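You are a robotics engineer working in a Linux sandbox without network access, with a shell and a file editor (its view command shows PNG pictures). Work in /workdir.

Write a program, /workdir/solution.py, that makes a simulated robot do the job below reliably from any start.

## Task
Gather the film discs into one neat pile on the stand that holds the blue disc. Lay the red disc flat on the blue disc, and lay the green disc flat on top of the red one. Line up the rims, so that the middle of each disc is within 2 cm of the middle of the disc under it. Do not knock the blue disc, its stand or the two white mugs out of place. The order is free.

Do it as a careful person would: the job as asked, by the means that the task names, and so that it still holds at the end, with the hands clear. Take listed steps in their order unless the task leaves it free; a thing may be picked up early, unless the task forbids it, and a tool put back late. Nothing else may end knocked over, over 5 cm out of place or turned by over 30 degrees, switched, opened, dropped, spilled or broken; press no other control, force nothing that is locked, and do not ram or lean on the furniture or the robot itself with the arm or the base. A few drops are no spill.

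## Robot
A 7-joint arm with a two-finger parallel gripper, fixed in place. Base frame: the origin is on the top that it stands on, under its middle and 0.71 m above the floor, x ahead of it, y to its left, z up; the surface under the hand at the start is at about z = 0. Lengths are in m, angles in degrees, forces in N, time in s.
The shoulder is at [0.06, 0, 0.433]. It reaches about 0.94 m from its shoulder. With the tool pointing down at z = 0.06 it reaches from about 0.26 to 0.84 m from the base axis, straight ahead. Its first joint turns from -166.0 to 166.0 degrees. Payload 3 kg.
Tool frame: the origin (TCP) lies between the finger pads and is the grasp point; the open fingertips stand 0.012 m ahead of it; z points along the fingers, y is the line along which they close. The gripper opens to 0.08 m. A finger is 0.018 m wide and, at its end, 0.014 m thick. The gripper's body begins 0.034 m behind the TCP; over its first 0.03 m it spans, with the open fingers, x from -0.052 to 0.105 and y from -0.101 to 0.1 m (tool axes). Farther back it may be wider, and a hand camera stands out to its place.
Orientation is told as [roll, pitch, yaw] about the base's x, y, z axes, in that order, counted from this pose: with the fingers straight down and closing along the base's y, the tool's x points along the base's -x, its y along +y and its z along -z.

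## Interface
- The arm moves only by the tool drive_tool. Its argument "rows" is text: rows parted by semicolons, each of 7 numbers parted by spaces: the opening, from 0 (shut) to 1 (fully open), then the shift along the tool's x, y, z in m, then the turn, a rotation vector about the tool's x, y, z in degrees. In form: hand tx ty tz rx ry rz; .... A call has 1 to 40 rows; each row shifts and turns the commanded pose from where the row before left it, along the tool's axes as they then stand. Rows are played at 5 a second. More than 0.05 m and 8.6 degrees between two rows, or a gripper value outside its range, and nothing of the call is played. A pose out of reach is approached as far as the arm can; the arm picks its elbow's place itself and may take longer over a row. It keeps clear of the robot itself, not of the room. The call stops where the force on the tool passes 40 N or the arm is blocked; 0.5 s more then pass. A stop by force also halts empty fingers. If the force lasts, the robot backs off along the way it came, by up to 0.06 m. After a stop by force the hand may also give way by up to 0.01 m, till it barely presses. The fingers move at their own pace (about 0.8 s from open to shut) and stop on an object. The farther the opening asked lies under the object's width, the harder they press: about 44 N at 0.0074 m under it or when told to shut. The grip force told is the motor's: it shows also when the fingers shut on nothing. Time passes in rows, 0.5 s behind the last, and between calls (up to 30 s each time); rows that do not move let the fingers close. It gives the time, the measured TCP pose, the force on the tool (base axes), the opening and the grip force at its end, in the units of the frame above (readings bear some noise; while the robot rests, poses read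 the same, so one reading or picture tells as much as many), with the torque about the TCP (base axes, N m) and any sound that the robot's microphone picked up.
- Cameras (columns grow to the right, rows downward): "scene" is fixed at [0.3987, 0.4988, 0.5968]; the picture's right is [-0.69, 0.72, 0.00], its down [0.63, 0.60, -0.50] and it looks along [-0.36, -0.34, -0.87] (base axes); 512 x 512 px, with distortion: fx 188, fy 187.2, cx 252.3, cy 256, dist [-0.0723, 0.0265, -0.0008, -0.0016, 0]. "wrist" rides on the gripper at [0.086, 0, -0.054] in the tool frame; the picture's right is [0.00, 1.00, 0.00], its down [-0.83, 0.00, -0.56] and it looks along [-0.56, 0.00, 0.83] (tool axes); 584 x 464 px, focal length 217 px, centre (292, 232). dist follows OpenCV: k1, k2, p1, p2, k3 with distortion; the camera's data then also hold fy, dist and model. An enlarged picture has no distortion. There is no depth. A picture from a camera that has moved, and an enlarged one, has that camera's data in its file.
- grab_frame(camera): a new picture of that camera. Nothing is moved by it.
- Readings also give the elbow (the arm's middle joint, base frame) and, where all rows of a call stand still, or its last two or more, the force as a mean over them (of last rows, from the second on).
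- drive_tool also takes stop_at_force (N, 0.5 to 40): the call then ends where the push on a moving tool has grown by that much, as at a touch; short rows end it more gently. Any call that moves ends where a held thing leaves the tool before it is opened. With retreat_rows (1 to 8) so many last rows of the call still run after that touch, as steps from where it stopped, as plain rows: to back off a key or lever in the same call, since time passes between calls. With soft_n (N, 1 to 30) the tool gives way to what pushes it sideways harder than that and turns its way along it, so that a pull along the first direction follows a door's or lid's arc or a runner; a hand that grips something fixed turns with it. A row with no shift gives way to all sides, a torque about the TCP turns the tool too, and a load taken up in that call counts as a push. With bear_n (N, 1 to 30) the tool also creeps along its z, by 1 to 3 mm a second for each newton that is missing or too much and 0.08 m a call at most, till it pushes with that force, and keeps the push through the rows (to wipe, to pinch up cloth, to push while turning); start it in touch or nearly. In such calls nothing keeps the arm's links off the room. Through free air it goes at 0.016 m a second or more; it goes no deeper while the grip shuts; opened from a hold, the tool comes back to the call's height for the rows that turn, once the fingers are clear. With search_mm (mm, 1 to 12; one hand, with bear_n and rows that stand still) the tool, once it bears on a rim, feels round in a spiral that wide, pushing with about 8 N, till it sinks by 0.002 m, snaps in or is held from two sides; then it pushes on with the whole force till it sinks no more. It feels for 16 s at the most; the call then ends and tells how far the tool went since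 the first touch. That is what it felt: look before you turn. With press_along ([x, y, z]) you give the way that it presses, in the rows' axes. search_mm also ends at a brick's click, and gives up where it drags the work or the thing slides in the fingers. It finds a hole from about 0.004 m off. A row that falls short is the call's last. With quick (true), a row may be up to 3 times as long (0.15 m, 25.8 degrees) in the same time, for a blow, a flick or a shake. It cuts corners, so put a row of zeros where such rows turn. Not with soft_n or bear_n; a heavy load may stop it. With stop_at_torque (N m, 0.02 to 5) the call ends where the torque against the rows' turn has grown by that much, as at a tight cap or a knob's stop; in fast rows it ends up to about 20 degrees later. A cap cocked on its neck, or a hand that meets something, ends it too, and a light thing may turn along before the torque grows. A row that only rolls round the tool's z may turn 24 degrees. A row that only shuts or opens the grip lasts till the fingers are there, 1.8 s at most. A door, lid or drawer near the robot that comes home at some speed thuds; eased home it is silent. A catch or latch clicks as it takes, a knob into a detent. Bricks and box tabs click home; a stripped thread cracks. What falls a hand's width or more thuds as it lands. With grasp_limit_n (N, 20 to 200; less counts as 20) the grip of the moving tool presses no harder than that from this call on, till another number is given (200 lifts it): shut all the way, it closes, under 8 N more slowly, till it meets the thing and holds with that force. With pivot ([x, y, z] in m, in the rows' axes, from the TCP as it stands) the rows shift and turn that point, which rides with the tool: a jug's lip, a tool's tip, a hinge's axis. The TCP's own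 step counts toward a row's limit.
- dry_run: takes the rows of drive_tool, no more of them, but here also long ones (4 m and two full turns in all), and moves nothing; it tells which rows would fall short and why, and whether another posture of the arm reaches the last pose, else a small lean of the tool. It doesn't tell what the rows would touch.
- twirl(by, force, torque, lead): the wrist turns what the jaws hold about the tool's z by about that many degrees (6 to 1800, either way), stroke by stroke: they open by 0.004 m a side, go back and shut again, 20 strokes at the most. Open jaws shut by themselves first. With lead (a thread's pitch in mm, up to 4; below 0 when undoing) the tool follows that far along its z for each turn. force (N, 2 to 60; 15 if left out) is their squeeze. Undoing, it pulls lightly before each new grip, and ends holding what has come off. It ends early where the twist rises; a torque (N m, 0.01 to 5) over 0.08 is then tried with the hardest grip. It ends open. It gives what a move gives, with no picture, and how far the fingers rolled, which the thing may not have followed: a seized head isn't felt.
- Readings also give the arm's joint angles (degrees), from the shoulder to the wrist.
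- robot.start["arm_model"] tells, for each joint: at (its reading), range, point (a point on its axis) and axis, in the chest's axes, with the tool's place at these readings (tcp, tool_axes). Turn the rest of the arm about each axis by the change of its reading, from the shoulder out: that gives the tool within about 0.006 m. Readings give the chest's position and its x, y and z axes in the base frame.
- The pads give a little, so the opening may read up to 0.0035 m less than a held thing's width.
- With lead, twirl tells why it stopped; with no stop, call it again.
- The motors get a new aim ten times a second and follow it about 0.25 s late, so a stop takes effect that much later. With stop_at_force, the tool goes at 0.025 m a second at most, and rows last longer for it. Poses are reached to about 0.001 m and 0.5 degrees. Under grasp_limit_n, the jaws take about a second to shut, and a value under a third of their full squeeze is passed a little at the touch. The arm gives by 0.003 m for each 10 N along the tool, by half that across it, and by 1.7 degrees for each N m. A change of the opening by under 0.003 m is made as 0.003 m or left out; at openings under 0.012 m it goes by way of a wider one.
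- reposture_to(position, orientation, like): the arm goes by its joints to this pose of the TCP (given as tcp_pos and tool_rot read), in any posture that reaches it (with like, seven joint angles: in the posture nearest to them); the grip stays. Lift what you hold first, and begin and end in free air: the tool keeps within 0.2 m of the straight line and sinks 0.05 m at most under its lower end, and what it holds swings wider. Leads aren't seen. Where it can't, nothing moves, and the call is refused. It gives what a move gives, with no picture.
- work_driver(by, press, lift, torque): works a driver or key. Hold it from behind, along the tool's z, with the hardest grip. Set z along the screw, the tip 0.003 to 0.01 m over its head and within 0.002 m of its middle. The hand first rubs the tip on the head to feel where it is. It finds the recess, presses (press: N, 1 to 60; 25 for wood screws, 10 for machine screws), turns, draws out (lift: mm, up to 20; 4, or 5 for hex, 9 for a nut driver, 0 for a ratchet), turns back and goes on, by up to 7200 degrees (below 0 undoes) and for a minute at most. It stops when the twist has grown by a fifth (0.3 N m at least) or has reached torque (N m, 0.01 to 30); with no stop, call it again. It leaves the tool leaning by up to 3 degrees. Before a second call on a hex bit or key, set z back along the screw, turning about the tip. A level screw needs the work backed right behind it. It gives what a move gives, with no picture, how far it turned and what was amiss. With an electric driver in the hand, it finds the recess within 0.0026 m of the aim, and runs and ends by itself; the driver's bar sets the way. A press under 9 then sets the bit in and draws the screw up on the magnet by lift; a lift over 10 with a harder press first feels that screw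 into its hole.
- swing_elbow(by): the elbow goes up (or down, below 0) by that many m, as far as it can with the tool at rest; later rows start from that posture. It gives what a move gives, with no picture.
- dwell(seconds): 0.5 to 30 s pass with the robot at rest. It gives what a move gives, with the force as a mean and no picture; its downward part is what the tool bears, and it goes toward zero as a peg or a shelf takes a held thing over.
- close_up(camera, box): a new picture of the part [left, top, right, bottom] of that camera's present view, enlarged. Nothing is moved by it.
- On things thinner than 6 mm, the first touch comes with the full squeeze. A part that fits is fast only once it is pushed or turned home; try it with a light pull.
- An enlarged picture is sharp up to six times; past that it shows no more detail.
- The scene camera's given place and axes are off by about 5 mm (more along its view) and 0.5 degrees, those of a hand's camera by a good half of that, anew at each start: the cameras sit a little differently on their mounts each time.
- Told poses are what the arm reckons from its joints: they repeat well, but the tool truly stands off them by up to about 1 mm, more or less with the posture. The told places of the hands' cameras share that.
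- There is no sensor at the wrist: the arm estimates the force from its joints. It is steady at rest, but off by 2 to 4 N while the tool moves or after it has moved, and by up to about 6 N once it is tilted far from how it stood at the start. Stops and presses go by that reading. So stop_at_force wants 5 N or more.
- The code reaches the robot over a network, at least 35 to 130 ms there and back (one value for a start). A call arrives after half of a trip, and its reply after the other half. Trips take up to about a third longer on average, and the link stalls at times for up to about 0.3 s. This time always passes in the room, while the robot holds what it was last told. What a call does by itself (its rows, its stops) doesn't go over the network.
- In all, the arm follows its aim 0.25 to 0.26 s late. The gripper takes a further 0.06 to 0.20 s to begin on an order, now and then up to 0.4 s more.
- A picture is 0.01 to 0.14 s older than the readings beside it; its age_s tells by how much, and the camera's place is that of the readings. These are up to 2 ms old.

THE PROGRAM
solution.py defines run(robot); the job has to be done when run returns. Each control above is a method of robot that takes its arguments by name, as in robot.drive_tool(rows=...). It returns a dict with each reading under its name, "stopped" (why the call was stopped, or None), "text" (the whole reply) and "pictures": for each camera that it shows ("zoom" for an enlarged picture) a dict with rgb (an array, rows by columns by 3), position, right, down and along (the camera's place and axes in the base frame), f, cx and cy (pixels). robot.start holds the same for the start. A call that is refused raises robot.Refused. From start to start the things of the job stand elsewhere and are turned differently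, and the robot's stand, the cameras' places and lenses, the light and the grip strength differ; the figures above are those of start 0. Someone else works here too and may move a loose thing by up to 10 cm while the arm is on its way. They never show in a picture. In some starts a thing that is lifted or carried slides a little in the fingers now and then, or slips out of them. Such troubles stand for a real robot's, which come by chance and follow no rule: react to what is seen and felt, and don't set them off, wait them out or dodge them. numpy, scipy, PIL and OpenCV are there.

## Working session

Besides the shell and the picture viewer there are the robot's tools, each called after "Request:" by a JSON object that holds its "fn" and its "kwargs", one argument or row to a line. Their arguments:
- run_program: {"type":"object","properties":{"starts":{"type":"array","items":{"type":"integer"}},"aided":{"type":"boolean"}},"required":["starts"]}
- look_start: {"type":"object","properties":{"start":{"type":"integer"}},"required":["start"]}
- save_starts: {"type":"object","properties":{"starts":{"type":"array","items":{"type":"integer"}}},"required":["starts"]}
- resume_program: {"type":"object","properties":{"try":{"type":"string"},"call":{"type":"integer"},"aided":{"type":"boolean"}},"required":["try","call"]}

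Start 0 reads:
clock: 0.0
tcp_pos: [0.0588, 0.3841, 0.321]
tool_rot: [0.2, 0.0, 0.1]
force: [0.0, 0.0, 0.0]
torque: [0.0, 0.0, 0.0]
grip_width: 0.08
grasp_force: 0.1
joint angles: [74.3, -19.3, 16.7, 156.6, 8.1, 42.0, 84.0]
elbow: [0.029, -0.0221, 0.757]
chest position: [0.0001, 0.0001, 0.4329]
chest axes: [[1.0, 0.0004, 0.0], [-0.0004, 1.0, 0.0], [0.0, 0.0, 1.0]]
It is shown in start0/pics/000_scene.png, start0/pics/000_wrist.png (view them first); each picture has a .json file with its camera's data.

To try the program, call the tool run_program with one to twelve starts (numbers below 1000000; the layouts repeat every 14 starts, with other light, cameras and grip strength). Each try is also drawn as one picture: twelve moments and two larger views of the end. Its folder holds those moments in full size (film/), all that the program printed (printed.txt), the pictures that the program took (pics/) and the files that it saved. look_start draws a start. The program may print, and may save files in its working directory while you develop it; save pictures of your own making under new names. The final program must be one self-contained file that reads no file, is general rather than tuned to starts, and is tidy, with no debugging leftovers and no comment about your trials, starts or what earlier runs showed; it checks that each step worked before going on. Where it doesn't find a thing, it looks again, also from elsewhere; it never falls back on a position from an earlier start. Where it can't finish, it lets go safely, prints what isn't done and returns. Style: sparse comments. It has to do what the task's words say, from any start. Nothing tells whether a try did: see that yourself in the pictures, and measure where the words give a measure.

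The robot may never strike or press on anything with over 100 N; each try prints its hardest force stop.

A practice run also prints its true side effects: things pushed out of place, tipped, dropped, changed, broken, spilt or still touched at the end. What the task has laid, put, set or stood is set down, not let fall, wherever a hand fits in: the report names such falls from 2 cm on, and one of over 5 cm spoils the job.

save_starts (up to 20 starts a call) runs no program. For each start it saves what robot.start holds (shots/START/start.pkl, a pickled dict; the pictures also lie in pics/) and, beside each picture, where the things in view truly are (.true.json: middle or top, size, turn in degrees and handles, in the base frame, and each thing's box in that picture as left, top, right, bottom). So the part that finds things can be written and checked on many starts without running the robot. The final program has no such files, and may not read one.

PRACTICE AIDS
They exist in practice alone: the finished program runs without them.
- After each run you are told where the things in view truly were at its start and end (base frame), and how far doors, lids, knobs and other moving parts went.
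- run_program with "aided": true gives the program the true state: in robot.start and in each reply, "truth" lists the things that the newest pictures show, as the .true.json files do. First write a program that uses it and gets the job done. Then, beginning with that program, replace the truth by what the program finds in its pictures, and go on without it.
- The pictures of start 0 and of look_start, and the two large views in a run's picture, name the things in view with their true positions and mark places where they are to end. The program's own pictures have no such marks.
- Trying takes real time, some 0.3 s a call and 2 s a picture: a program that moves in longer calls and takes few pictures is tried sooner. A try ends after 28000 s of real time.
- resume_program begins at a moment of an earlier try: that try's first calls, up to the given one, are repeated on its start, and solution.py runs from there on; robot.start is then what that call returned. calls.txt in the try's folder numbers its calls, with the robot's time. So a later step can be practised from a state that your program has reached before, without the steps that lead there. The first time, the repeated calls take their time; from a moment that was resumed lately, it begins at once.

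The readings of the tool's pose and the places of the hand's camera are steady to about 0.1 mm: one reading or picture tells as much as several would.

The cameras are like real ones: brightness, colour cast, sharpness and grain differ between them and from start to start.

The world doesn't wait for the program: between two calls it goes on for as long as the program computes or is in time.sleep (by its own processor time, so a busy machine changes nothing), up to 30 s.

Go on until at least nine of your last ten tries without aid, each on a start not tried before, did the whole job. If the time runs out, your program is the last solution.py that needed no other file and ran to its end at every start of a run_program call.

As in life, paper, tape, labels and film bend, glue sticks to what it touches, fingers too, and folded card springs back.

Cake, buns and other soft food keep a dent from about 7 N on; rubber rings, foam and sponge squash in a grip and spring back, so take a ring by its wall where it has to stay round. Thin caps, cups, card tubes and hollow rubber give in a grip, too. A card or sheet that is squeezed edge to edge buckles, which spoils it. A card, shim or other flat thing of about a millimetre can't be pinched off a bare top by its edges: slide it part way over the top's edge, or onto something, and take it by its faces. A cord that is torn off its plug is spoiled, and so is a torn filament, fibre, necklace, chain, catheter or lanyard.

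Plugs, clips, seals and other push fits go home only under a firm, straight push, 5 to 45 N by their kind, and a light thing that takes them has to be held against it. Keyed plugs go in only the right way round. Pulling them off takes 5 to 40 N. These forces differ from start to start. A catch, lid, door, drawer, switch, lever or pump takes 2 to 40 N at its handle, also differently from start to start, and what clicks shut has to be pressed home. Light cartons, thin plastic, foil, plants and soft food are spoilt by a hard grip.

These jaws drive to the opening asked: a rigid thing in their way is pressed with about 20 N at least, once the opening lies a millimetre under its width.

```bash
cd /workdir; ls -laR . | head -50; cat start0/pics/*.json
```

```text
.:
total 16
drwxr-xr-x  4 agent agent 4096 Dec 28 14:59 .
drwxr-xr-x 22 root  root  4096 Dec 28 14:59 ..
drwxr-xr-x  2 agent agent 4096 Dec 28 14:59 pics
drwxr-xr-x  3 agent agent 4096 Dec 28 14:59 start0

./pics:
total 8
drwxr-xr-x 2 agent agent 4096 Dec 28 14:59 .
drwxr-xr-x 4 agent agent 4096 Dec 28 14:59 ..

./start0:
total 12
drwxr-xr-x 3 agent agent 4096 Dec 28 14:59 .
drwxr-xr-x 4 agent agent 4096 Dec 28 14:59 ..
drwxr-xr-x 2 agent agent 4096 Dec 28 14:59 pics

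./start0/pics:
total 740
drwxr-xr-x 2 agent agent   4096 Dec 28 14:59 .
drwxr-xr-x 3 agent agent   4096 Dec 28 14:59 ..
-rw-r--r-- 1 agent agent    278 Jan  1  1970 000_scene.json
-rw-r--r-- 1 agent agent 413305 Jan  1  1970 000_scene.png
-rw-r--r-- 1 agent agent    195 Jan  1  1970 000_wrist.json
-rw-r--r-- 1 agent agent 326775 Jan  1  1970 000_wrist.png
{"position": [0.3987, 0.4988, 0.5968], "right": [-0.6893, 0.7244, 0.0], "down": [0.6289, 0.5984, -0.4964], "along": [-0.3596, -0.3422, -0.8681], "f": 188.0, "cx": 252.3, "cy": 256.0, "fy": 187.2, "dist": [-0.0723, 0.0265, -0.0008, -0.0016, 0], "model": "radial", "age_s": 0.052}{"position": [-0.0276, 0.3828, 0.3752], "right": [-0.003, 1.0, 0.0024], "down": [0.8275, 0.0012, 0.5614], "along": [0.5614, 0.0037, -0.8275], "f": 217.2, "cx": 292.0, "cy": 232.0, "age_s": 0.039}
```

View /workdir/start0/pics/000_scene.png

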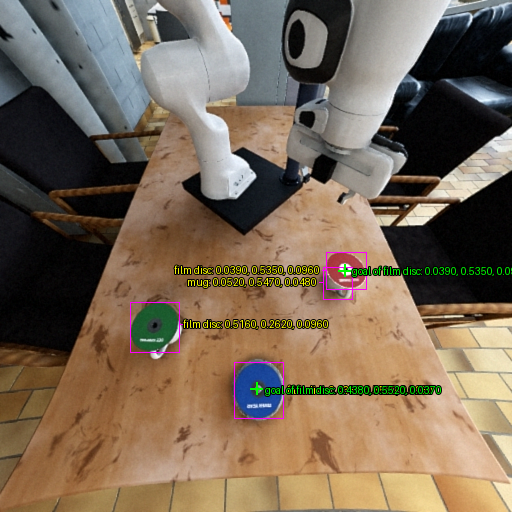

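View /workdir/start0/pics/000_wrist.png

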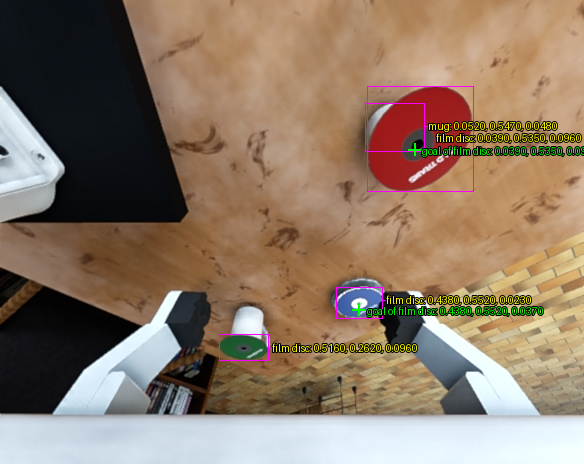

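Request:
{"fn": "save_starts", "kwargs": {
  "starts": [0,1,2,3,4,5,6,7,8,9,10,11,12,13]
}}

```text
shots/0: start.pkl, pics/000_scene.true.json, pics/000_wrist.true.json
shots/1: start.pkl, pics/000_scene.true.json, pics/000_wrist.true.json
shots/2: start.pkl, pics/000_scene.true.json, pics/000_wrist.true.json
shots/3: start.pkl, pics/000_scene.true.json, pics/000_wrist.true.json
shots/4: start.pkl, pics/000_scene.true.json, pics/000_wrist.true.json
shots/5: start.pkl, pics/000_scene.true.json, pics/000_wrist.true.json
shots/6: start.pkl, pics/000_scene.true.json, pics/000_wrist.true.json
shots/7: start.pkl, pics/000_scene.true.json, pics/000_wrist.true.json
shots/8: start.pkl, pics/000_scene.true.json, pics/000_wrist.true.json
shots/9: start.pkl, pics/000_scene.true.json, pics/000_wrist.true.json
shots/10: start.pkl, pics/000_scene.true.json, pics/000_wrist.true.json
shots/11: start.pkl, pics/000_scene.true.json, pics/000_wrist.true.json
shots/12: start.pkl, pics/000_scene.true.json, pics/000_wrist.true.json
shots/13: start.pkl, pics/000_scene.true.json, pics/000_wrist.true.json
```

```bash
cd /workdir; ls -R shots | head -40; for f in shots/0/pics/*.true.json shots/0/*.true.json; do echo $f; cat $f; echo; done; nproc; python -V; python -c "import cv2,scipy,numpy;print(cv2.__version__,scipy.__version__,numpy.__version__)"
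```

```text
shots:
0
1
10
11
12
13
2
3
4
5
6
7
8
9

shots/0:
pics
start.pkl

shots/0/pics:
000_scene.json
000_scene.png
000_scene.true.json
000_wrist.json
000_wrist.png
000_wrist.true.json

shots/1:
pics
start.pkl

shots/1/pics:
000_scene.json
000_scene.png
000_scene.true.json
000_wrist.json
000_wrist.png
000_wrist.true.json

shots/0/pics/000_scene.true.json
{"time_s": 0.0, "things": [{"name": "film disc", "centre": [0.039, 0.535, 0.096], "size": [0.12, 0.114, 0.002], "yaw": -45.0, "tilt": 0, "foot_top_z": [0.095, 0.097], "box": [326, 252, 366, 289]}, {"name": "film disc", "centre": [0.438, 0.552, 0.023], "size": [0.12, 0.114, 0.002], "yaw": -45.0, "tilt": 0, "foot_top_z": [0.022, 0.024], "box": [234, 362, 283, 418]}, {"name": "film disc", "centre": [0.516, 0.262, 0.096], "size": [0.12, 0.114, 0.002], "yaw": -45.0, "tilt": 0, "foot_top_z": [0.095, 0.097], "box": [130, 302, 179, 352]}, {"name": "mug", "centre": [0.052, 0.547, 0.048], "size": [0.116, 0.078, 0.095], "yaw": 45.0, "tilt": 0, "foot_top_z": [0.0, 0.095], "handles": [[0.09, 0.585, 0.056]], "box": [323, 267, 352, 299]}]}
shots/0/pics/000_wrist.true.json
{"time_s": 0.0, "things": [{"name": "film disc", "centre": [0.039, 0.535, 0.096], "size": [0.12, 0.114, 0.002], "yaw": -45.0, "tilt": 0, "foot_top_z": [0.095, 0.097], "box": [367, 86, 473, 191]}, {"name": "film disc", "centre": [0.438, 0.552, 0.023], "size": [0.12, 0.114, 0.002], "yaw": -45.0, "tilt": 0, "foot_top_z": [0.022, 0.024], "box": [336, 287, 382, 318]}, {"name": "film disc", "centre": [0.516, 0.262, 0.096], "size": [0.12, 0.114, 0.002], "yaw": -45.0, "tilt": 0, "foot_top_z": [0.095, 0.097], "box": [219, 334, 268, 360]}, {"name": "mug", "centre": [0.052, 0.547, 0.048], "size": [0.116, 0.078, 0.095], "yaw": 45.0, "tilt": 0, "foot_top_z": [0.0, 0.095], "handles":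 [[0.09, 0.585, 0.056]], "box": [365, 103, 424, 151]}]}
shots/0/*.true.json

2
Python 3.13.15
4.12.0 1.16.1 2.3.5cat: 'shots/0/*.true.json': No such file or directory
```

```bash
cd /workdir; cat > show.py <<'E'
import pickle,json,numpy as np
from PIL import Image
for s in range(14):
    st=pickle.load(open(f'shots/{s}/start.pkl','rb'))
    print(s,st['tcp_pos'],st['tool_rot'],st['joint angles'] if 'joint angles' in st else '', st['pictures']['scene']['position'],st['pictures']['scene']['f'],st['pictures']['scene']['rgb'].shape, st['pictures']['wrist']['f'])
    seen=[]
    for c in('scene','wrist'):
        for t in json.load(open(f'shots/{s}/pics/000_{c}.true.json'))['things']:
            k=(t['name'],t['centre'])
            if k in seen: continue
            seen.append(k); print('    ',t['name'],t['centre'],t['size'],t['yaw'],t['tilt'],t['foot_top_z'],t.get('handles',''))
st=pickle.load(open(f'shots/0/start.pkl','rb'))
for k,v in st.items():
    if k!='pictures': print(k,repr(v))
for k,v in st['pictures'].items(): print(k,{a:b for a,b in v.items() if a!='rgb'})
im=Image.new('RGB',(512*4,512*4))
for s in range(14):
    im.paste(Image.open(f'shots/{s}/pics/000_scene.png'),((s%4)*512,(s//4)*512))
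im.save('m_scene.png')
im=Image.new('RGB',(584*4,464*4))
for s in range(14):
    im.paste(Image.open(f'shots/{s}/pics/000_wrist.png'),((s%4)*584,(s//4)*464))
im.save('m_wrist.png')
E
python show.py
```

```text
0 [0.0588, 0.3841, 0.321] [0.2, 0.0, 0.1] [74.3, -19.3, 16.7, 156.6, 8.1, 42.0, 84.0] [0.3987 0.4988 0.5968] 188.0 (512, 512, 3) 217.2
     film disc [0.039, 0.535, 0.096] [0.12, 0.114, 0.002] -45.0 0 [0.095, 0.097] 
     film disc [0.438, 0.552, 0.023] [0.12, 0.114, 0.002] -45.0 0 [0.022, 0.024] 
     film disc [0.516, 0.262, 0.096] [0.12, 0.114, 0.002] -45.0 0 [0.095, 0.097] 
     mug [0.052, 0.547, 0.048] [0.116, 0.078, 0.095] 45.0 0 [0.0, 0.095] [[0.09, 0.585, 0.056]]
1 [0.2876, 0.462, 0.264] [0.0, 0.0, 0.1] [63.1, 9.4, 0.7, 134.2, -0.2, 36.4, 63.8] [0.3989 0.6486 0.5967] 250.0 (512, 512, 3) 217.2
     film disc [0.038, 0.74, 0.096] [0.12, 0.114, 0.002] -45.0 0 [0.095, 0.097] 
     film disc [0.438, 0.552, 0.023] [0.12, 0.114, 0.002] -45.0 0 [0.022, 0.024] 
     film disc [0.516, 0.262, 0.096] [0.12, 0.114, 0.002] -45.0 0 [0.095, 0.097] 
     first disc stand [0.438, 0.552, 0.017] [0.136, 0.133, 0.034] -45.0 0 [0.0, 0.034] 
     mug [0.529, 0.274, 0.048] [0.116, 0.078, 0.095] 45.0 0 [0.0, 0.095] [[0.567, 0.312, 0.056]]
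     mug [0.051, 0.752, 0.048] [0.116, 0.078, 0.095] 45.0 0 [0.0, 0.095] [[0.089, 0.79, 0.056]]
2 [0.0125, 0.3823, 0.331] [0.0, 0.0, -0.1] [62.9, -23.5, 35.8, 155.2, 19.0, 45.9, 83.0] [0.3989 0.6482 0.597 ] 188.0 (512, 512, 3) 217.2
     film disc [0.06, 0.626, 0.096] [0.12, 0.114, 0.002] -45.0 0 [0.095, 0.097] 
     film disc [0.438, 0.622, 0.023] [0.12, 0.114, 0.002] -45.0 0 [0.022, 0.024] 
     film disc [0.516, 0.332, 0.096] [0.12, 0.114, 0.002] -45.0 0 [0.095, 0.097] 
     mug [0.073, 0.638, 0.048] [0.116, 0.078, 0.095] 45.0 0 [0.0, 0.095] [[0.111, 0.676, 0.056]]
3 [0.3447, 0.3412, 0.302] [0.0, 0.0, 0.0] [46.4, -5.7, 3.8, 146.7, 0.6, 38.9, 49.7] [0.2211 0.649  0.5966] 224.2 (512, 512, 3) 217.2
     film disc [0.206, 0.643, 0.096] [0.12, 0.114, 0.002] -45.0 0 [0.095, 0.097] 
     film disc [0.438, 0.622, 0.023] [0.12, 0.114, 0.002] -45.0 0 [0.022, 0.024] 
     film disc [0.516, 0.332, 0.096] [0.12, 0.114, 0.002] -45.0 0 [0.095, 0.097] 
     mug [0.529, 0.345, 0.048] [0.116, 0.078, 0.095] 45.0 0 [0.0, 0.095] [[0.567, 0.383, 0.056]]
     first disc stand [0.438, 0.622, 0.017] [0.136, 0.133, 0.034] -45.0 0 [0.0, 0.034] 
     mug [0.218, 0.655, 0.048] [0.116, 0.078, 0.095] 45.0 0 [0.0, 0.095] [[0.256, 0.693, 0.056]]
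4 [0.4765, 0.0912, 0.2676] [0.0, 0.0, 0.1] [9.7, -3.7, 2.7, 151.1, 0.3, 32.6, 12.1] [ 0.2199 -0.6466  0.5987] 267.5 (512, 512, 3) 217.2
     film disc [0.175, 0.6, 0.096] [0.12, 0.114, 0.002] -45.0 0 [0.095, 0.097] 
     film disc [0.544, 0.587, 0.023] [0.12, 0.114, 0.002] -45.0 0 [0.022, 0.024] 
     film disc [0.622, 0.297, 0.096] [0.12, 0.114, 0.002] -45.0 0 [0.095, 0.097] 
     mug [0.635, 0.31, 0.048] [0.116, 0.078, 0.095] 45.0 0 [0.0, 0.095] [[0.673, 0.348, 0.056]]
5 [-0.0991, 0.4664, 0.2665] [0.0, 0.1, 0.1] [126.7, 6.3, -17.7, 138.6, 3.4, 35.4, 106.2] [0.3986 0.6487 0.5968] 233.9 (512, 512, 3) 217.2
     film disc [0.061, 0.485, 0.096] [0.12, 0.114, 0.002] -45.0 0 [0.095, 0.097] 
     film disc [0.474, 0.516, 0.023] [0.12, 0.114, 0.002] -45.0 0 [0.022, 0.024] 
     film disc [0.551, 0.226, 0.096] [0.12, 0.114, 0.002] -45.0 0 [0.095, 0.097] 
     mug [0.073, 0.498, 0.048] [0.116, 0.078, 0.095] 45.0 0 [0.0, 0.095] [[0.111, 0.536, 0.056]]
6 [0.1498, 0.3957, 0.2827] [0.0, 0.0, 0.1] [74.1, -9.2, 3.3, 154.4, 0.9, 34.7, 76.4] [ 0.3999 -0.6473  0.7575] 287.1 (512, 512, 3) 217.2
     film disc [0.269, 0.579, 0.096] [0.12, 0.114, 0.002] -45.0 0 [0.095, 0.097] 
     film disc [0.509, 0.552, 0.023] [0.12, 0.114, 0.002] -45.0 0 [0.022, 0.024] 
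     film disc [0.587, 0.262, 0.096] [0.12, 0.114, 0.002] -45.0 0 [0.095, 0.097] 
     mug [0.282, 0.592, 0.048] [0.116, 0.078, 0.095] 45.0 0 [0.0, 0.095] [[0.32, 0.63, 0.056]]
7 [-0.047, 0.4077, 0.3143] [0.0, 0.0, 0.1] [53.9, -17.3, 52.3, 149.7, 20.2, 42.9, 89.8] [ 0.399  -0.4979  0.7572] 223.6 (512, 512, 3) 217.2
     film disc [0.224, 0.79, 0.096] [0.12, 0.114, 0.002] -45.0 0 [0.095, 0.097] 
     film disc [0.473, 0.658, 0.023] [0.12, 0.114, 0.002] -45.0 0 [0.022, 0.024] 
     film disc [0.551, 0.368, 0.096] [0.12, 0.114, 0.002] -45.0 0 [0.095, 0.097] 
8 [0.4767, 0.0894, 0.3065] [0.0, 0.0, 0.1] [9.7, -9.2, 2.4, 149.8, 0.6, 39.3, 11.6] [0.0519 0.6484 0.5973] 211.3 (512, 512, 3) 217.2
     film disc [0.246, 0.603, 0.096] [0.12, 0.114, 0.002] -45.0 0 [0.095, 0.097] 
     film disc [0.474, 0.587, 0.023] [0.12, 0.114, 0.002] -45.0 0 [0.022, 0.024] 
     film disc [0.551, 0.297, 0.096] [0.12, 0.114, 0.002] -45.0 0 [0.095, 0.097] 
     mug [0.564, 0.31, 0.048] [0.116, 0.078, 0.095] 45.0 0 [0.0, 0.095] [[0.602, 0.348, 0.056]]
9 [0.1886, 0.4125, 0.3284] [0.0, 0.0, 0.1] [71.4, -11.0, 1.3, 147.7, 0.3, 43.2, 72.4] [0.3987 0.6487 0.5968] 214.2 (512, 512, 3) 217.2
     film disc [0.058, 0.79, 0.096] [0.12, 0.114, 0.002] -45.0 0 [0.095, 0.097] 
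     film disc [0.474, 0.587, 0.023] [0.12, 0.114, 0.002] -45.0 0 [0.022, 0.024] 
     film disc [0.551, 0.297, 0.096] [0.12, 0.114, 0.002] -45.0 0 [0.095, 0.097] 
10 [0.2688, 0.3271, 0.2838] [0.0, 0.0, 0.0] [56.0, -12.3, 1.5, 157.5, 0.6, 34.7, 57.0] [ 0.2207 -0.4965  0.756 ] 214.6 (512, 512, 3) 217.2
     film disc [0.036, 0.812, 0.096] [0.12, 0.114, 0.002] -45.0 0 [0.095, 0.097] 
     film disc [0.474, 0.587, 0.023] [0.12, 0.114, 0.002] -45.0 0 [0.022, 0.024] 
     film disc [0.551, 0.297, 0.096] [0.12, 0.114, 0.002] -45.0 0 [0.095, 0.097] 
     mug [0.564, 0.31, 0.048] [0.116, 0.078, 0.095] 45.0 0 [0.0, 0.095] [[0.602, 0.348, 0.056]]
     first disc stand [0.474, 0.587, 0.017] [0.136, 0.133, 0.034] -45.0 0 [0.0, 0.034] 
11 [0.3038, 0.4452, 0.2403] [0.0, 0.0, 0.0] [59.1, 11.4, 2.2, 136.0, -0.8, 32.6, 61.8] [ 0.4009 -0.4969  0.5982] 244.9 (512, 512, 3) 217.2
     film disc [0.155, 0.65, 0.096] [0.12, 0.114, 0.002] -45.0 0 [0.095, 0.097] 
     film disc [0.474, 0.587, 0.023] [0.12, 0.114, 0.002] -45.0 0 [0.022, 0.024] 
     film disc [0.552, 0.297, 0.096] [0.12, 0.114, 0.002] -45.0 0 [0.095, 0.097] 
     first disc stand [0.474, 0.587, 0.017] [0.136, 0.133, 0.034] -45.0 0 [0.0, 0.034] 
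     mug [0.168, 0.662, 0.048] [0.116, 0.078, 0.095] 45.0 0 [0.0, 0.095] [[0.205, 0.7, 0.056]]
     mug [0.564, 0.31, 0.048] [0.116, 0.078, 0.095] 45.0 0 [0.0, 0.095] [[0.602, 0.348, 0.056]]
12 [0.0739, 0.4156, 0.2788] [0.0, 0.0, 0.1] [66.7, -7.5, 22.1, 152.7, 5.0, 34.3, 84.4] [ 0.4004 -0.4972  0.7576] 210.5 (512, 512, 3) 217.2
     film disc [0.123, 0.726, 0.096] [0.12, 0.114, 0.002] -45.0 0 [0.095, 0.097] 
     film disc [0.509, 0.552, 0.023] [0.12, 0.114, 0.002] -45.0 0 [0.022, 0.024] 
     film disc [0.587, 0.262, 0.096] [0.12, 0.114, 0.002] -45.0 0 [0.095, 0.097] 
     mug [0.135, 0.738, 0.048] [0.116, 0.078, 0.095] 45.0 0 [0.0, 0.095] [[0.173, 0.776, 0.056]]
13 [-0.0197, 0.3724, 0.297] [-0.1, 0.0, 0.1] [61.0, -20.7, 44.2, 157.4, 22.6, 40.0, 85.6] [0.3987 0.4989 0.5967] 188.0 (512, 512, 3) 217.2
     film disc [0.092, 0.587, 0.096] [0.12, 0.114, 0.002] -45.0 0 [0.095, 0.097] 
     film disc [0.438, 0.552, 0.023] [0.12, 0.114, 0.002] -45.0 0 [0.022, 0.024] 
     film disc [0.516, 0.262, 0.096] [0.12, 0.114, 0.002] -45.0 0 [0.095, 0.097] 
     mug [0.104, 0.6, 0.048] [0.116, 0.078, 0.095] 45.0 0 [0.0, 0.095] [[0.142, 0.638, 0.056]]
stopped None
text 'clock: 0.0\ntcp_pos: [0.0588, 0.3841, 0.321]\ntool_rot: [0.2, 0.0, 0.1]\nforce: [0.0, 0.0, 0.0]\ntorque: [0.0, 0.0, 0.0]\ngrip_width: 0.08\ngrasp_force: 0.1\njoint angles: [74.3, -19.3, 16.7, 156.6, 8.1, 42.0, 84.0]\nelbow: [0.029, -0.0221, 0.757]\nchest position: [0.0001, 0.0001, 0.4329]\nchest axes: [[1.0, 0.0004, 0.0], [-0.0004, 1.0, 0.0], [0.0, 0.0, 1.0]]'
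clock 0.0
tcp_pos [0.0588, 0.3841, 0.321]
tool_rot [0.2, 0.0, 0.1]
force [0.0, 0.0, 0.0]
torque [0.0, 0.0, 0.0]
grip_width 0.08
grasp_force 0.1
joint angles [74.3, -19.3, 16.7, 156.6, 8.1, 42.0, 84.0]
elbow [0.029, -0.0221, 0.757]
chest position [0.0001, 0.0001, 0.4329]
chest axes [[1.0, 0.0004, 0.0], [-0.0004, 1.0, 0.0], [0.0, 0.0, 1.0]]
arm_model {'at': [74.35, -19.29, 16.73, 156.63, 8.13, 41.99, 84.02], 'range': [[-164.0, 164.0], [-99.0, 99.0], [-164.0, 164.0], [6.0, 174.0], [-164.0, 164.0], [-33.0, 179.0], [-209.0, 119.0]], 'point': [[0.06, 0.0, 0.0], [0.06, 0.0, 0.0], [0.0318, -0.1005, 0.2983], [0.0291, -0.0223, 0.3244], [0.05, 0.2956, 0.0947], [0.05, 0.2956, 0.0947], [0.059, 0.3835, -0.012]], 'axis': [[0.0, 0.0, 1.0], [-0.9629, 0.2698, 0.0], [-0.0891, -0.3181, 0.9439], [-0.9955, -0.0033, -0.0951], [0.0686, 0.668, -0.741], [-0.9948, 0.102, -0.0002], [0.0005, 0.0033, -1.0]], 'slides': [False, False, False, False, False, False, False], 'tcp': [0.0591, 0.3838, -0.112], 'tool_axes': [[-1.0, -0.0022, -0.0005], [-0.0022, 1.0, 0.0033], [0.0005, 0.0033, -1.0]]}
scene {'position': array([0.3987, 0.4988, 0.5968]), 'right': array([-0.6893,  0.7244,  0.    ]), 'down': array([ 0.6289,  0.5984, -0.4964]), 'along': array([-0.3596, -0.3422, -0.8681]), 'f': 188.0, 'cx': 252.3, 'cy': 256.0, 'fy': 187.2, 'dist': array([-0.0723,  0.0265, -0.0008, -0.0016,  0.    ]), 'model': 'radial', 'age_s': 0.052}
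wrist {'position': array([-0.0276,  0.3828,  0.3752]), 'right': array([-0.003 ,  1.    ,  0.0024]), 'down': array([0.8275, 0.0012, 0.5614]), 'along': array([ 0.5614,  0.0037, -0.8275]), 'f': 217.2, 'cx': 292.0, 'cy': 232.0, 'age_s': 0.039}
```

View /workdir/m_scene.png

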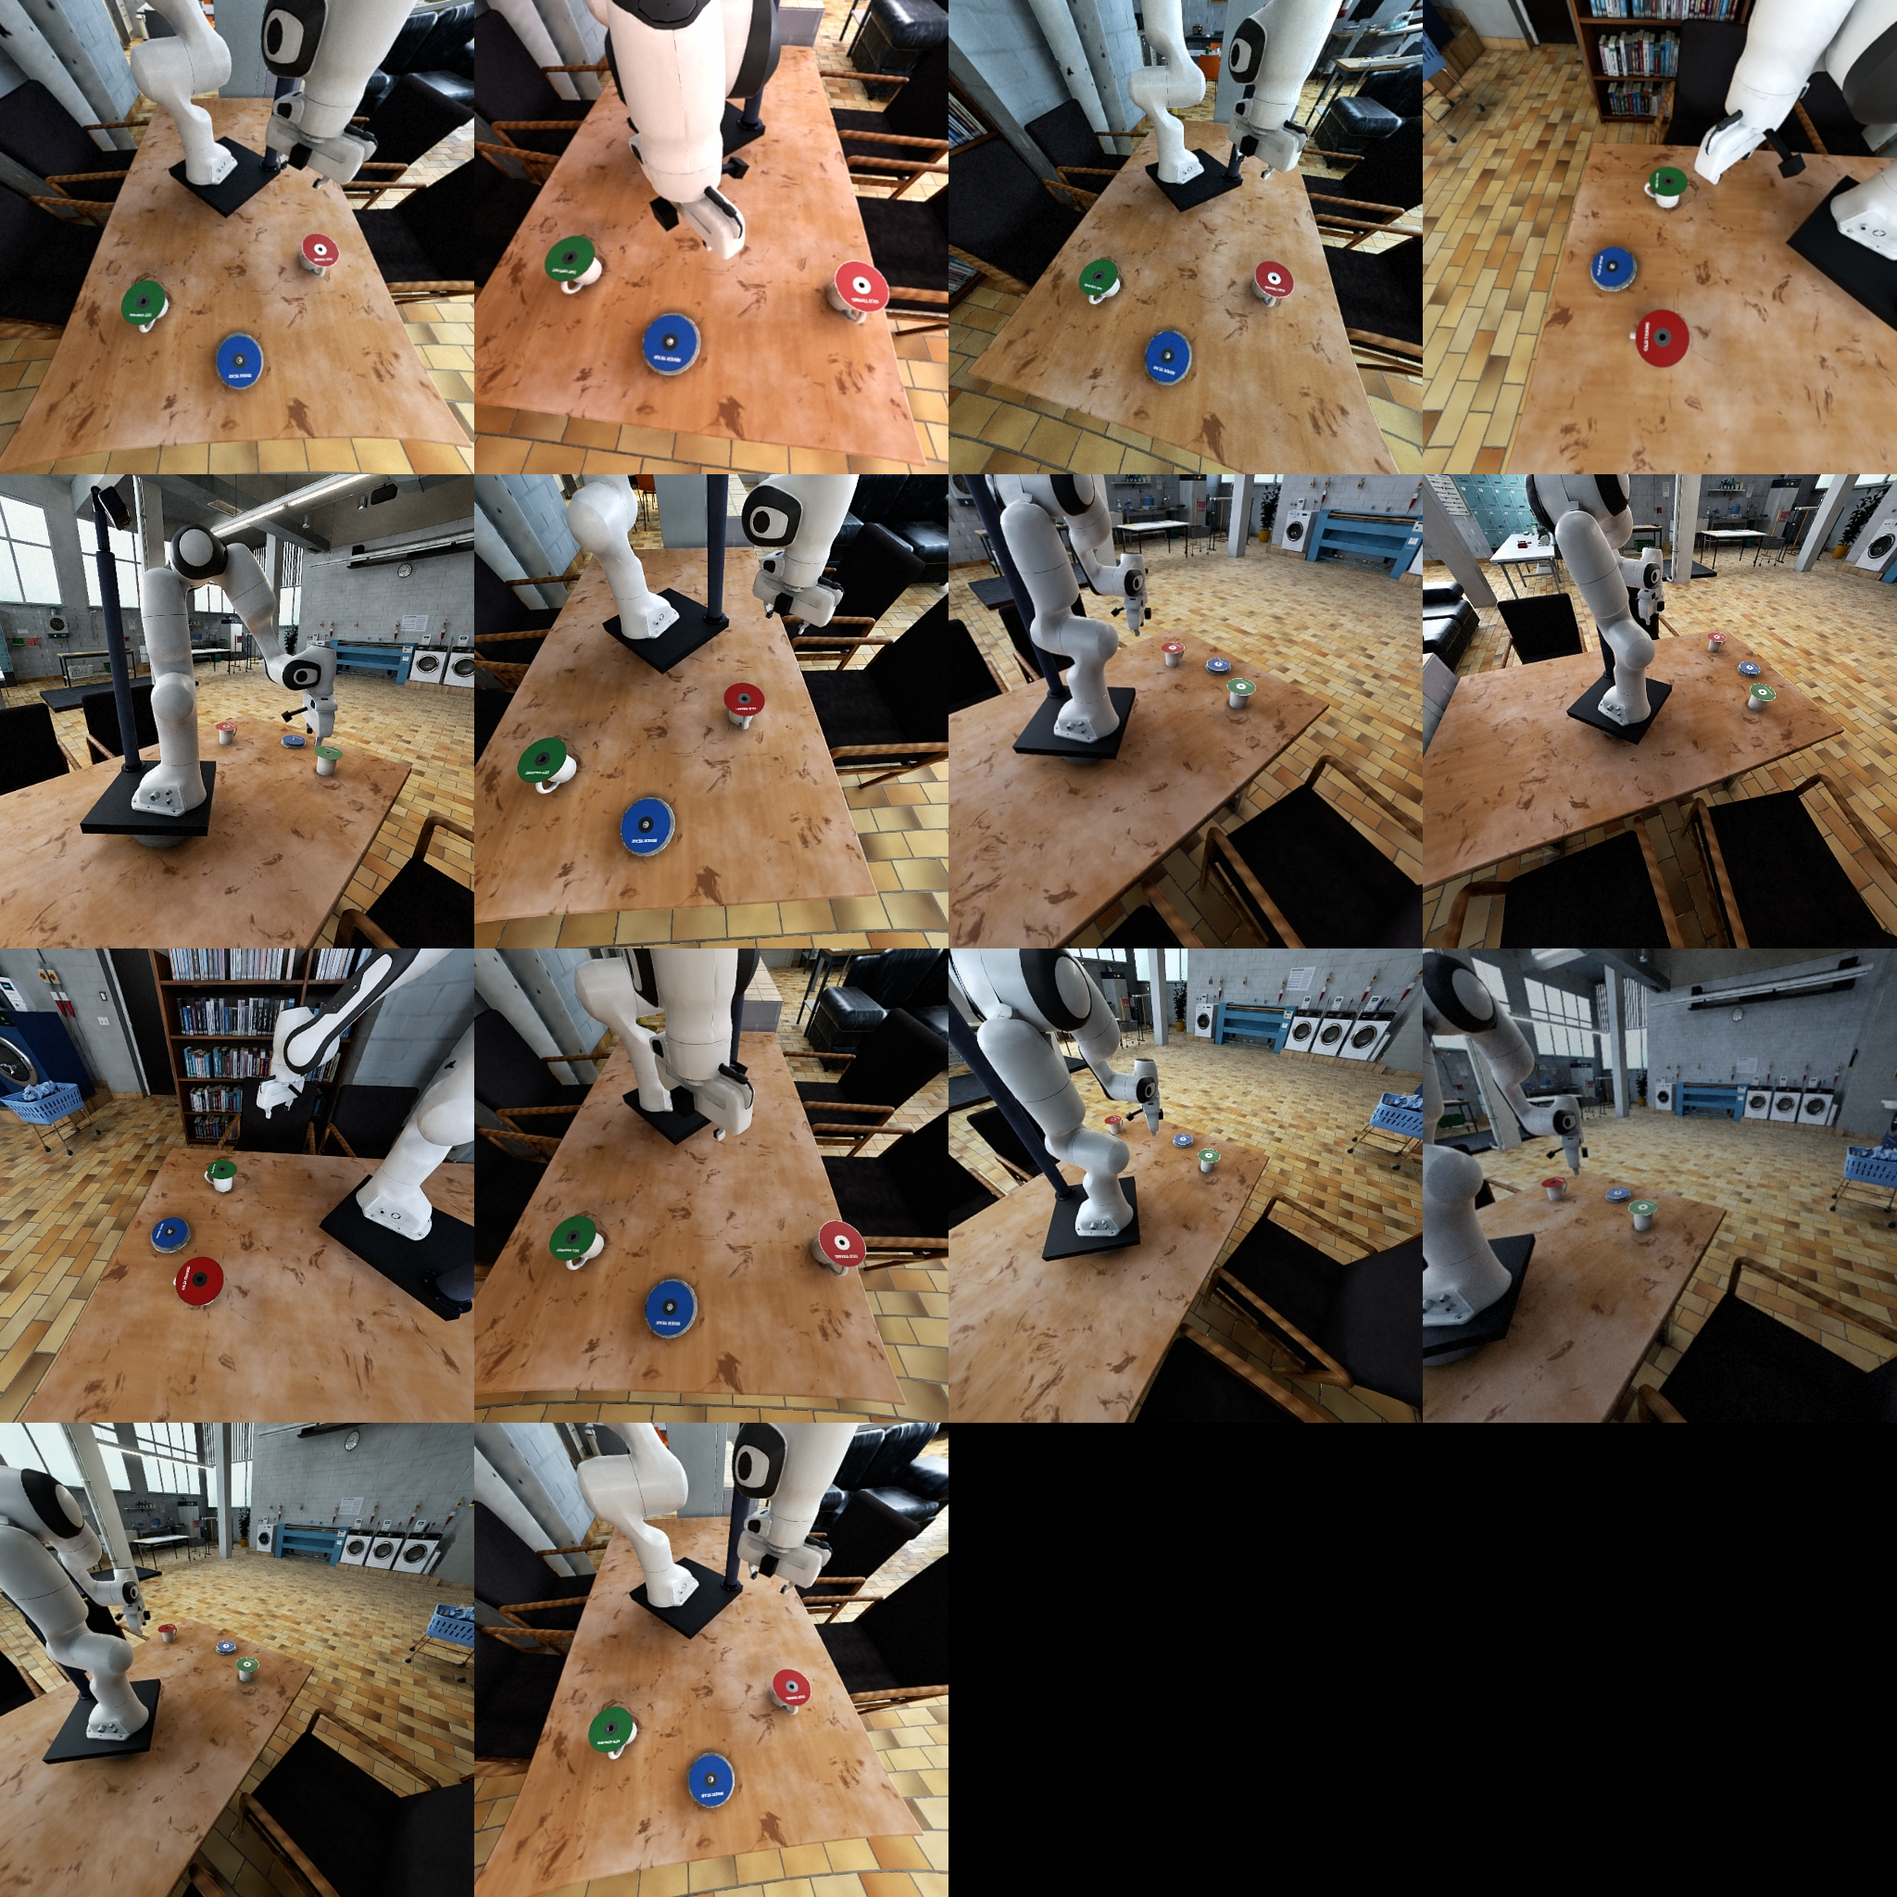

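View /workdir/m_wrist.png

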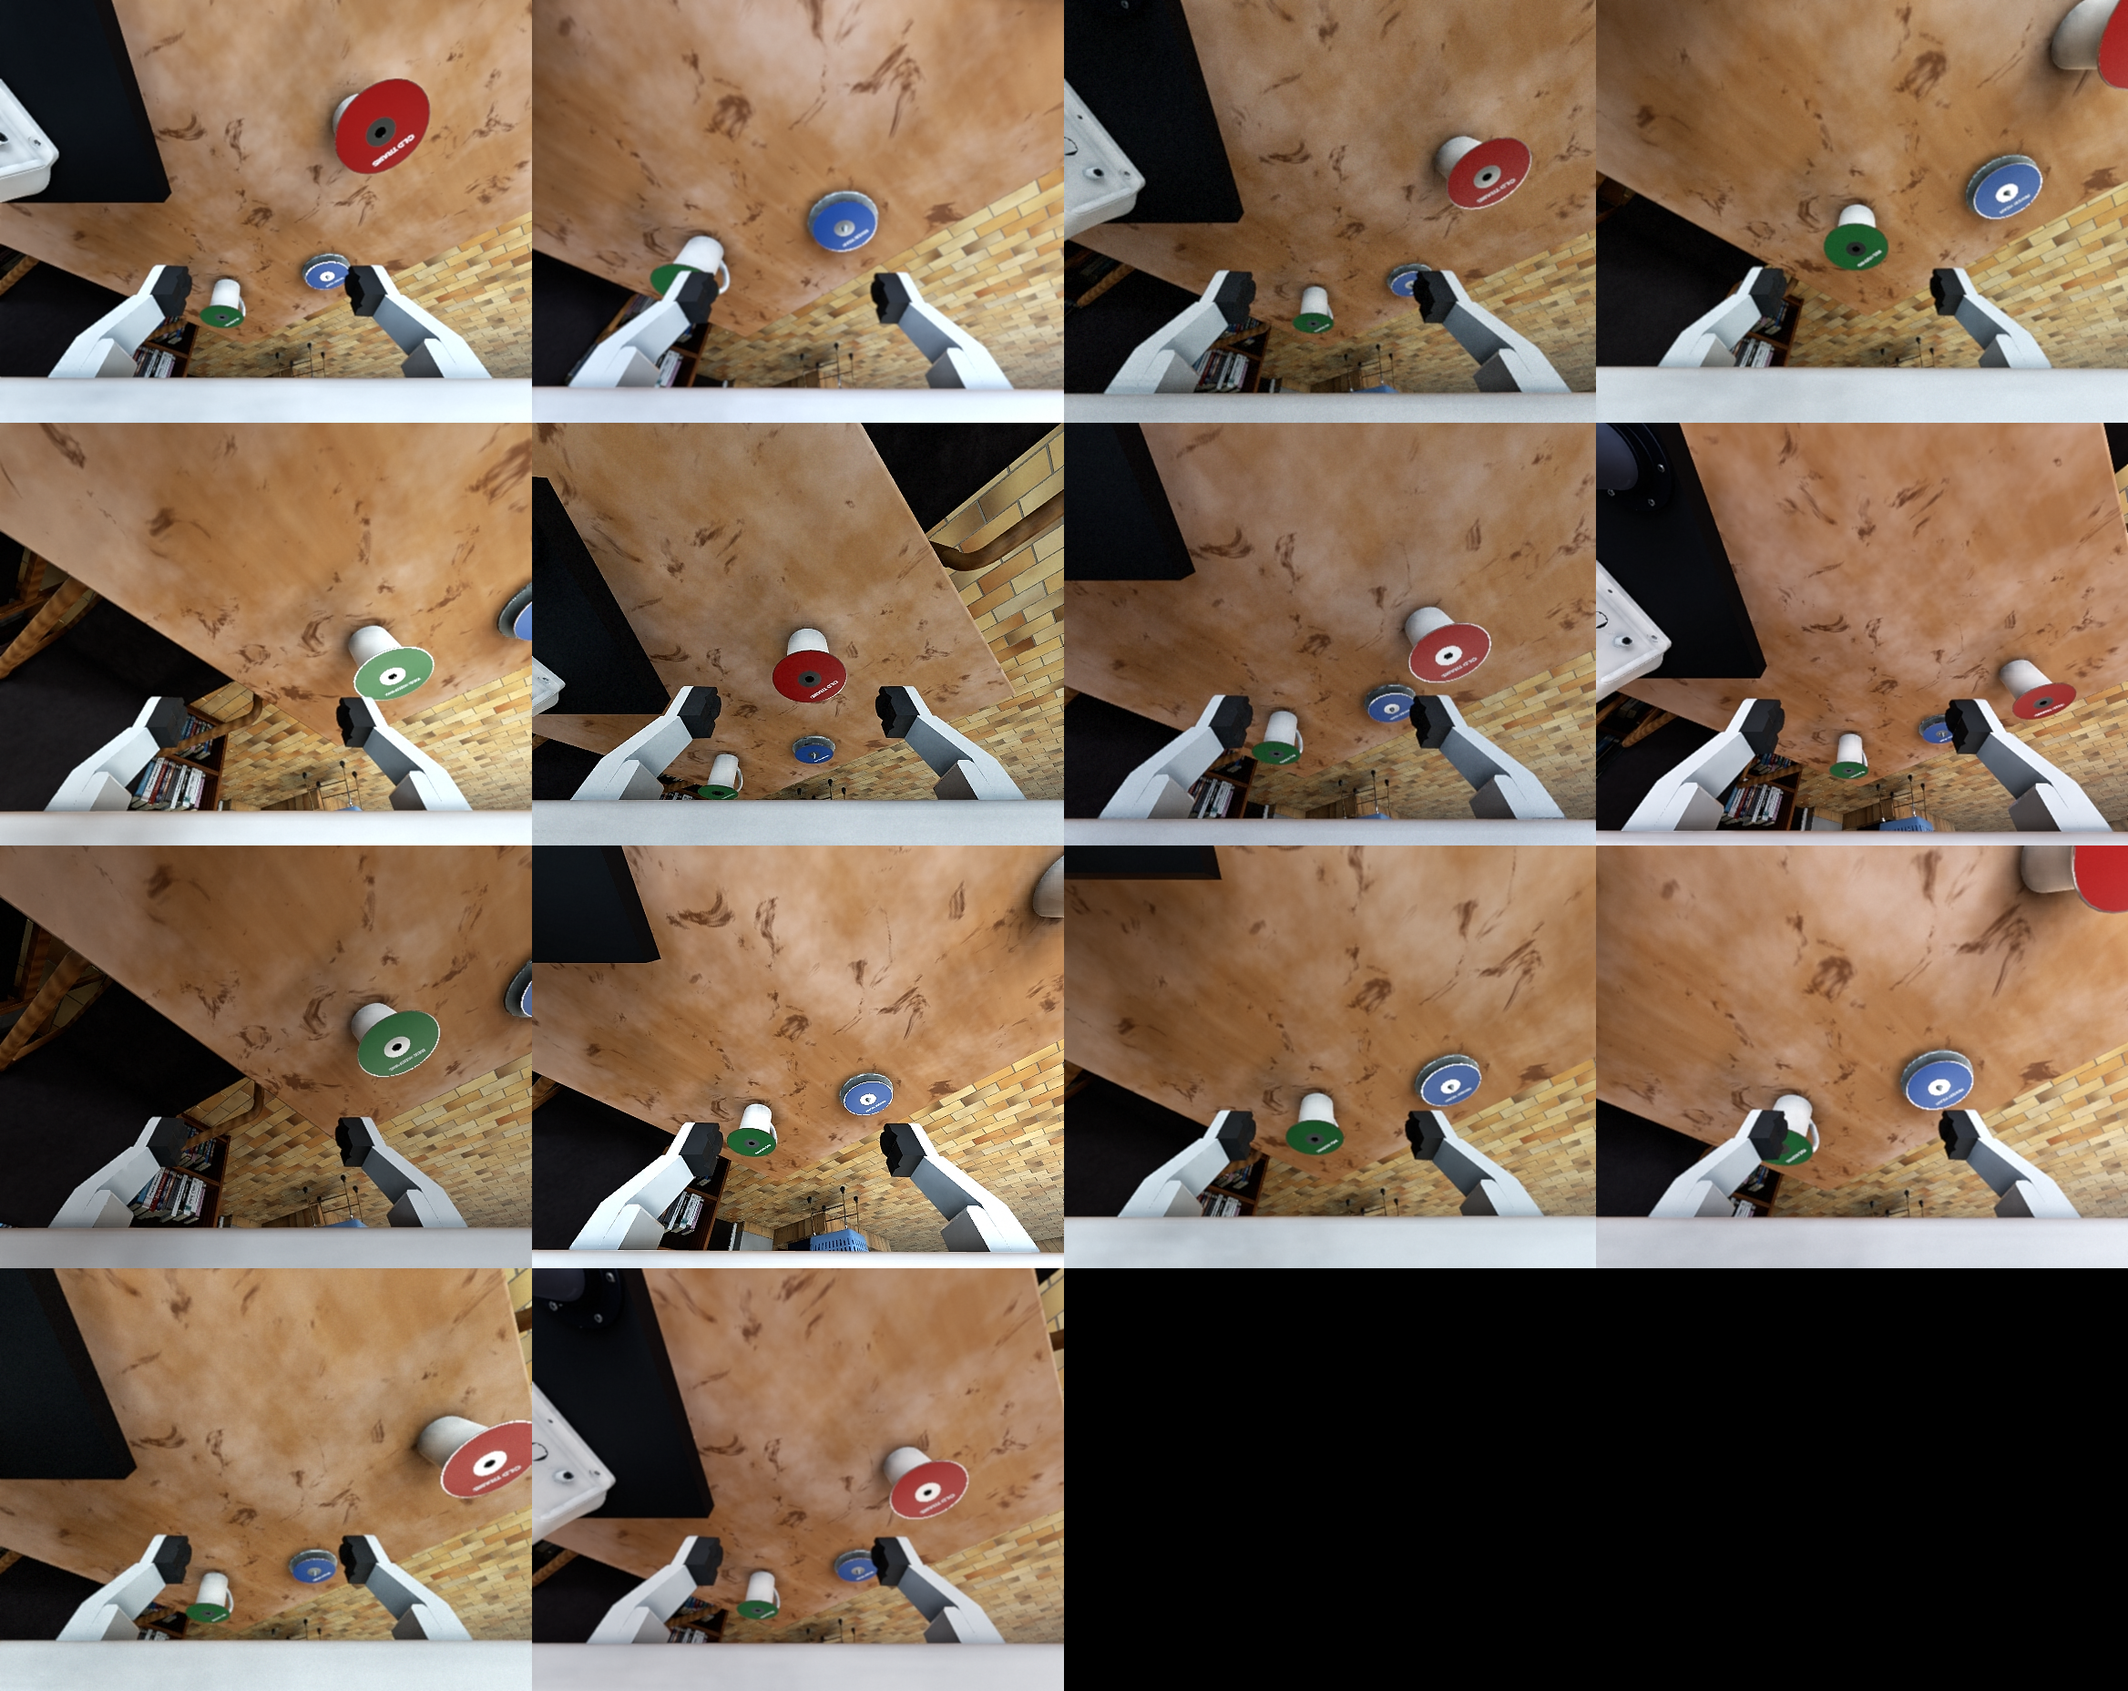

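```bash
cd /workdir; cat > lib0.py <<'E'
import numpy as np
from scipy.spatial.transform import Rotation as Rot
R0=np.diag([-1.,1,-1])
def pose_of(r): return np.array(r['tcp_pos'],float), Rot.from_euler('xyz',r['tool_rot'],degrees=True).as_matrix()@R0
def rows_to(p,R,p1,R1,g,step=0.045,ang=8):
    rv=Rot.from_matrix(R.T@R1).as_rotvec()
    n=max(1,int(np.ceil(max(np.linalg.norm(p1-p)/step,np.degrees(np.linalg.norm(rv))/ang))))
    out=[];Rc=R
    for i in range(n):
        d=Rc.T@((p1-p)/n)
        out.append([g,*d,*np.degrees(rv/n)])
        Rc=Rc@Rot.from_rotvec(rv/n).as_matrix()
    return out
def txt(rows): return '; '.join(' '.join(f'{v:.5f}' for v in r) for r in rows)
class A:
    def __init__(s,robot): s.r=robot; s.last=robot.start
    def go(s,p1,R1,g=1,**k):
        p,R=pose_of(s.last)
        rows=rows_to(p,R,np.array(p1,float),R1,g)
        s.last=s.r.drive_tool(rows=txt(rows),**k); print(s.last['text']); return s.last
def proj(pic,P):
    d=np.array(P)-pic['position']
    z=d@pic['along']
    return pic['cx']+pic['f']*(d@pic['right'])/z, pic['cy']+pic['f']*(d@pic['down'])/z, z
E
cat lib0.py > solution.py; cat >> solution.py <<'E'
def run(robot):
    a=A(robot)
    print(robot.start['truth'])
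    B=np.array([0.438,0.552,0.023]); G=np.array([0.516,0.262,0.096])
    def Rz(y,pitch=0): return Rot.from_euler('xyz',[0,pitch,y],degrees=True).as_matrix()@R0
    def look(P,R,dist,half):
        al=R@np.array([-0.56,0,0.83]); 
        cam=P-al*dist
        return cam-R@np.array([0.086,0,-0.054])
    def zoom(P,half):
        pic=robot.grab_frame(camera='wrist')['pictures']['wrist']
        u,v,z=proj(pic,P); h=half*pic['f']/z
        r=robot.close_up(camera='wrist',box=[int(u-h),int(v-h),int(u+h),int(v+h)])
        print({k:(v if k!='rgb' else v.shape) for k,v in r['pictures']['zoom'].items()})
    R=Rz(45,34); a.go(look(B,R,0.16,0),R); zoom(B,0.08); zoom(B,0.025)
    R=Rz(45,0); a.go(B+np.array([-0.07,-0.07,0.03]),R); zoom(B,0.08); zoom(B,0.025)
    R=Rz(45,0); a.go(B+np.array([-0.14,-0.14,0.0]),R); zoom(B,0.08); zoom(B,0.025)
    a.go(B+np.array([-0.14,-0.14,0.2]),R)
    R=Rz(45,34); a.go(look(G,R,0.16,0),R); zoom(G,0.08); zoom(G,0.025)
    R=Rz(45,0); a.go(G+np.array([-0.14,-0.14,0.1]),R);a.go(G+np.array([-0.14,-0.14,-0.06]),R); zoom(G,0.1)
E
```

```text
(no output)
```

Request:
{"fn": "run_program", "kwargs": {
  "starts": [0],
  "aided": true
}}

```text
start 0: the program crashed; ended at 8 s after 13 calls; force stops 0; side effects: none; picture: runs/002_start0/film.png
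truly, at the start (base frame, m): film disc middle [0.039, 0.535, 0.096], turned -45.0 degrees; film disc middle [0.438, 0.552, 0.023], turned -45.0 degrees; film disc middle [0.516, 0.262, 0.096], turned -45.0 degrees; mug middle [0.052, 0.547, 0.048], turned 45.0 degrees
truly, at the end (base frame, m): film disc middle [0.039, 0.535, 0.096], turned -45.0 degrees; film disc middle [0.438, 0.552, 0.023], turned -45.0 degrees; film disc middle [0.516, 0.262, 0.096], turned -45.0 degrees; first disc stand middle [0.438, 0.552, 0.017], turned -45.0 degrees; mug middle [0.529, 0.275, 0.048], turned 45.0 degrees; mug middle [0.052, 0.547, 0.048], turned 45.0 degrees
2]), 'along': array([ 0.0414,  0.0186, -0.999 ]), 'f': 514.3, 'cx': 319.2, 'cy': 151.5, 'age_s': 0.049, 'rgb': (464, 584, 3)}
{'position': array([0.4037, 0.5367, 0.1986]), 'right': array([-0.6651,  0.7467, -0.0135]), 'down': array([0.7456, 0.665 , 0.0434]), 'along': array([ 0.0415,  0.0188, -0.999 ]), 'f': 1625.8, 'cx': 378.1, 'cy': -22.5, 'age_s': 0.032, 'rgb': (464, 584, 3)}
clock: 6.2
tcp_pos: [0.3682, 0.4814, 0.053]
tool_rot: [-0.2, -0.3, 45.0]
force: [0.5, -0.8, 0.2]
torque: [-0.04, 0.12, 0.01]
grip_width: 0.08
grasp_force: 0.0
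joint angles: [56.5, 45.2, 0.7, 116.3, -2.4, 18.3, 14.2]
elbow: [0.215, 0.2361, 0.597]
joints allow a turn about the tool's z of: [140.0, -260.0]
chest position: [0.0001, 0.0001, 0.4329]
chest axes: [[1.0, 0.0, 0.0], [0.0, 1.0, 0.0], [0.0, 0.0, 1.0]]
{'position': array([0.3067, 0.4201, 0.1068]), 'right': array([-0.7083,  0.7059, -0.0037]), 'down': array([0.5812, 0.586 , 0.5647]), 'along': array([ 0.4008,  0.3978, -0.8254]), 'f': 504.0, 'cx': 292.0, 'cy': -74.2, 'age_s': 0.039, 'rgb': (464, 584, 3)}
{'position': array([0.3067, 0.4202, 0.1068]), 'right': array([-0.7083,  0.7059, -0.0037]), 'down': array([0.5813, 0.5862, 0.5643]), 'along': array([ 0.4005,  0.3975, -0.8256]), 'f': 1625.8, 'cx': 292.0, 'cy': -755.9, 'age_s': 0.032, 'rgb': (464, 584, 3)}
clock: 7.9
tcp_pos: [0.2975, 0.4123, 0.0236]
tool_rot: [-0.2, 0.0, 45.1]
force: [0.0, 0.5, 0.1]
torque: [-0.02, 0.09, -0.01]
grip_width: 0.08
grasp_force: 0.0
joint angles: [59.6, 43.1, 0.1, 132.4, -2.5, 4.5, 17.1]
elbow: [0.2, 0.238, 0.6071]
joints allow a turn about the tool's z of: [150.0, -270.0]
chest position: [0.0001, 0.0001, 0.4329]
chest axes: [[1.0, 0.0, 0.0], [0.0, 1.0, 0.0], [0.0, 0.0, 1.0]]
Traceback (most recent call last):
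  File "solution.py", line 41, in run
    R=Rz(45,0); a.go(B+np.array([-0.14,-0.14,0.0]),R); zoom(B,0.08); zoom(B,0.025)
                                                       ~~~~^^^^^^^^
  File "solution.py", line 37, in zoom
    r=robot.close_up(camera='wrist',box=[int(u-h),int(v-h),int(u+h),int(v+h)])
Refused: 534 is not a number from 0 to 464
```

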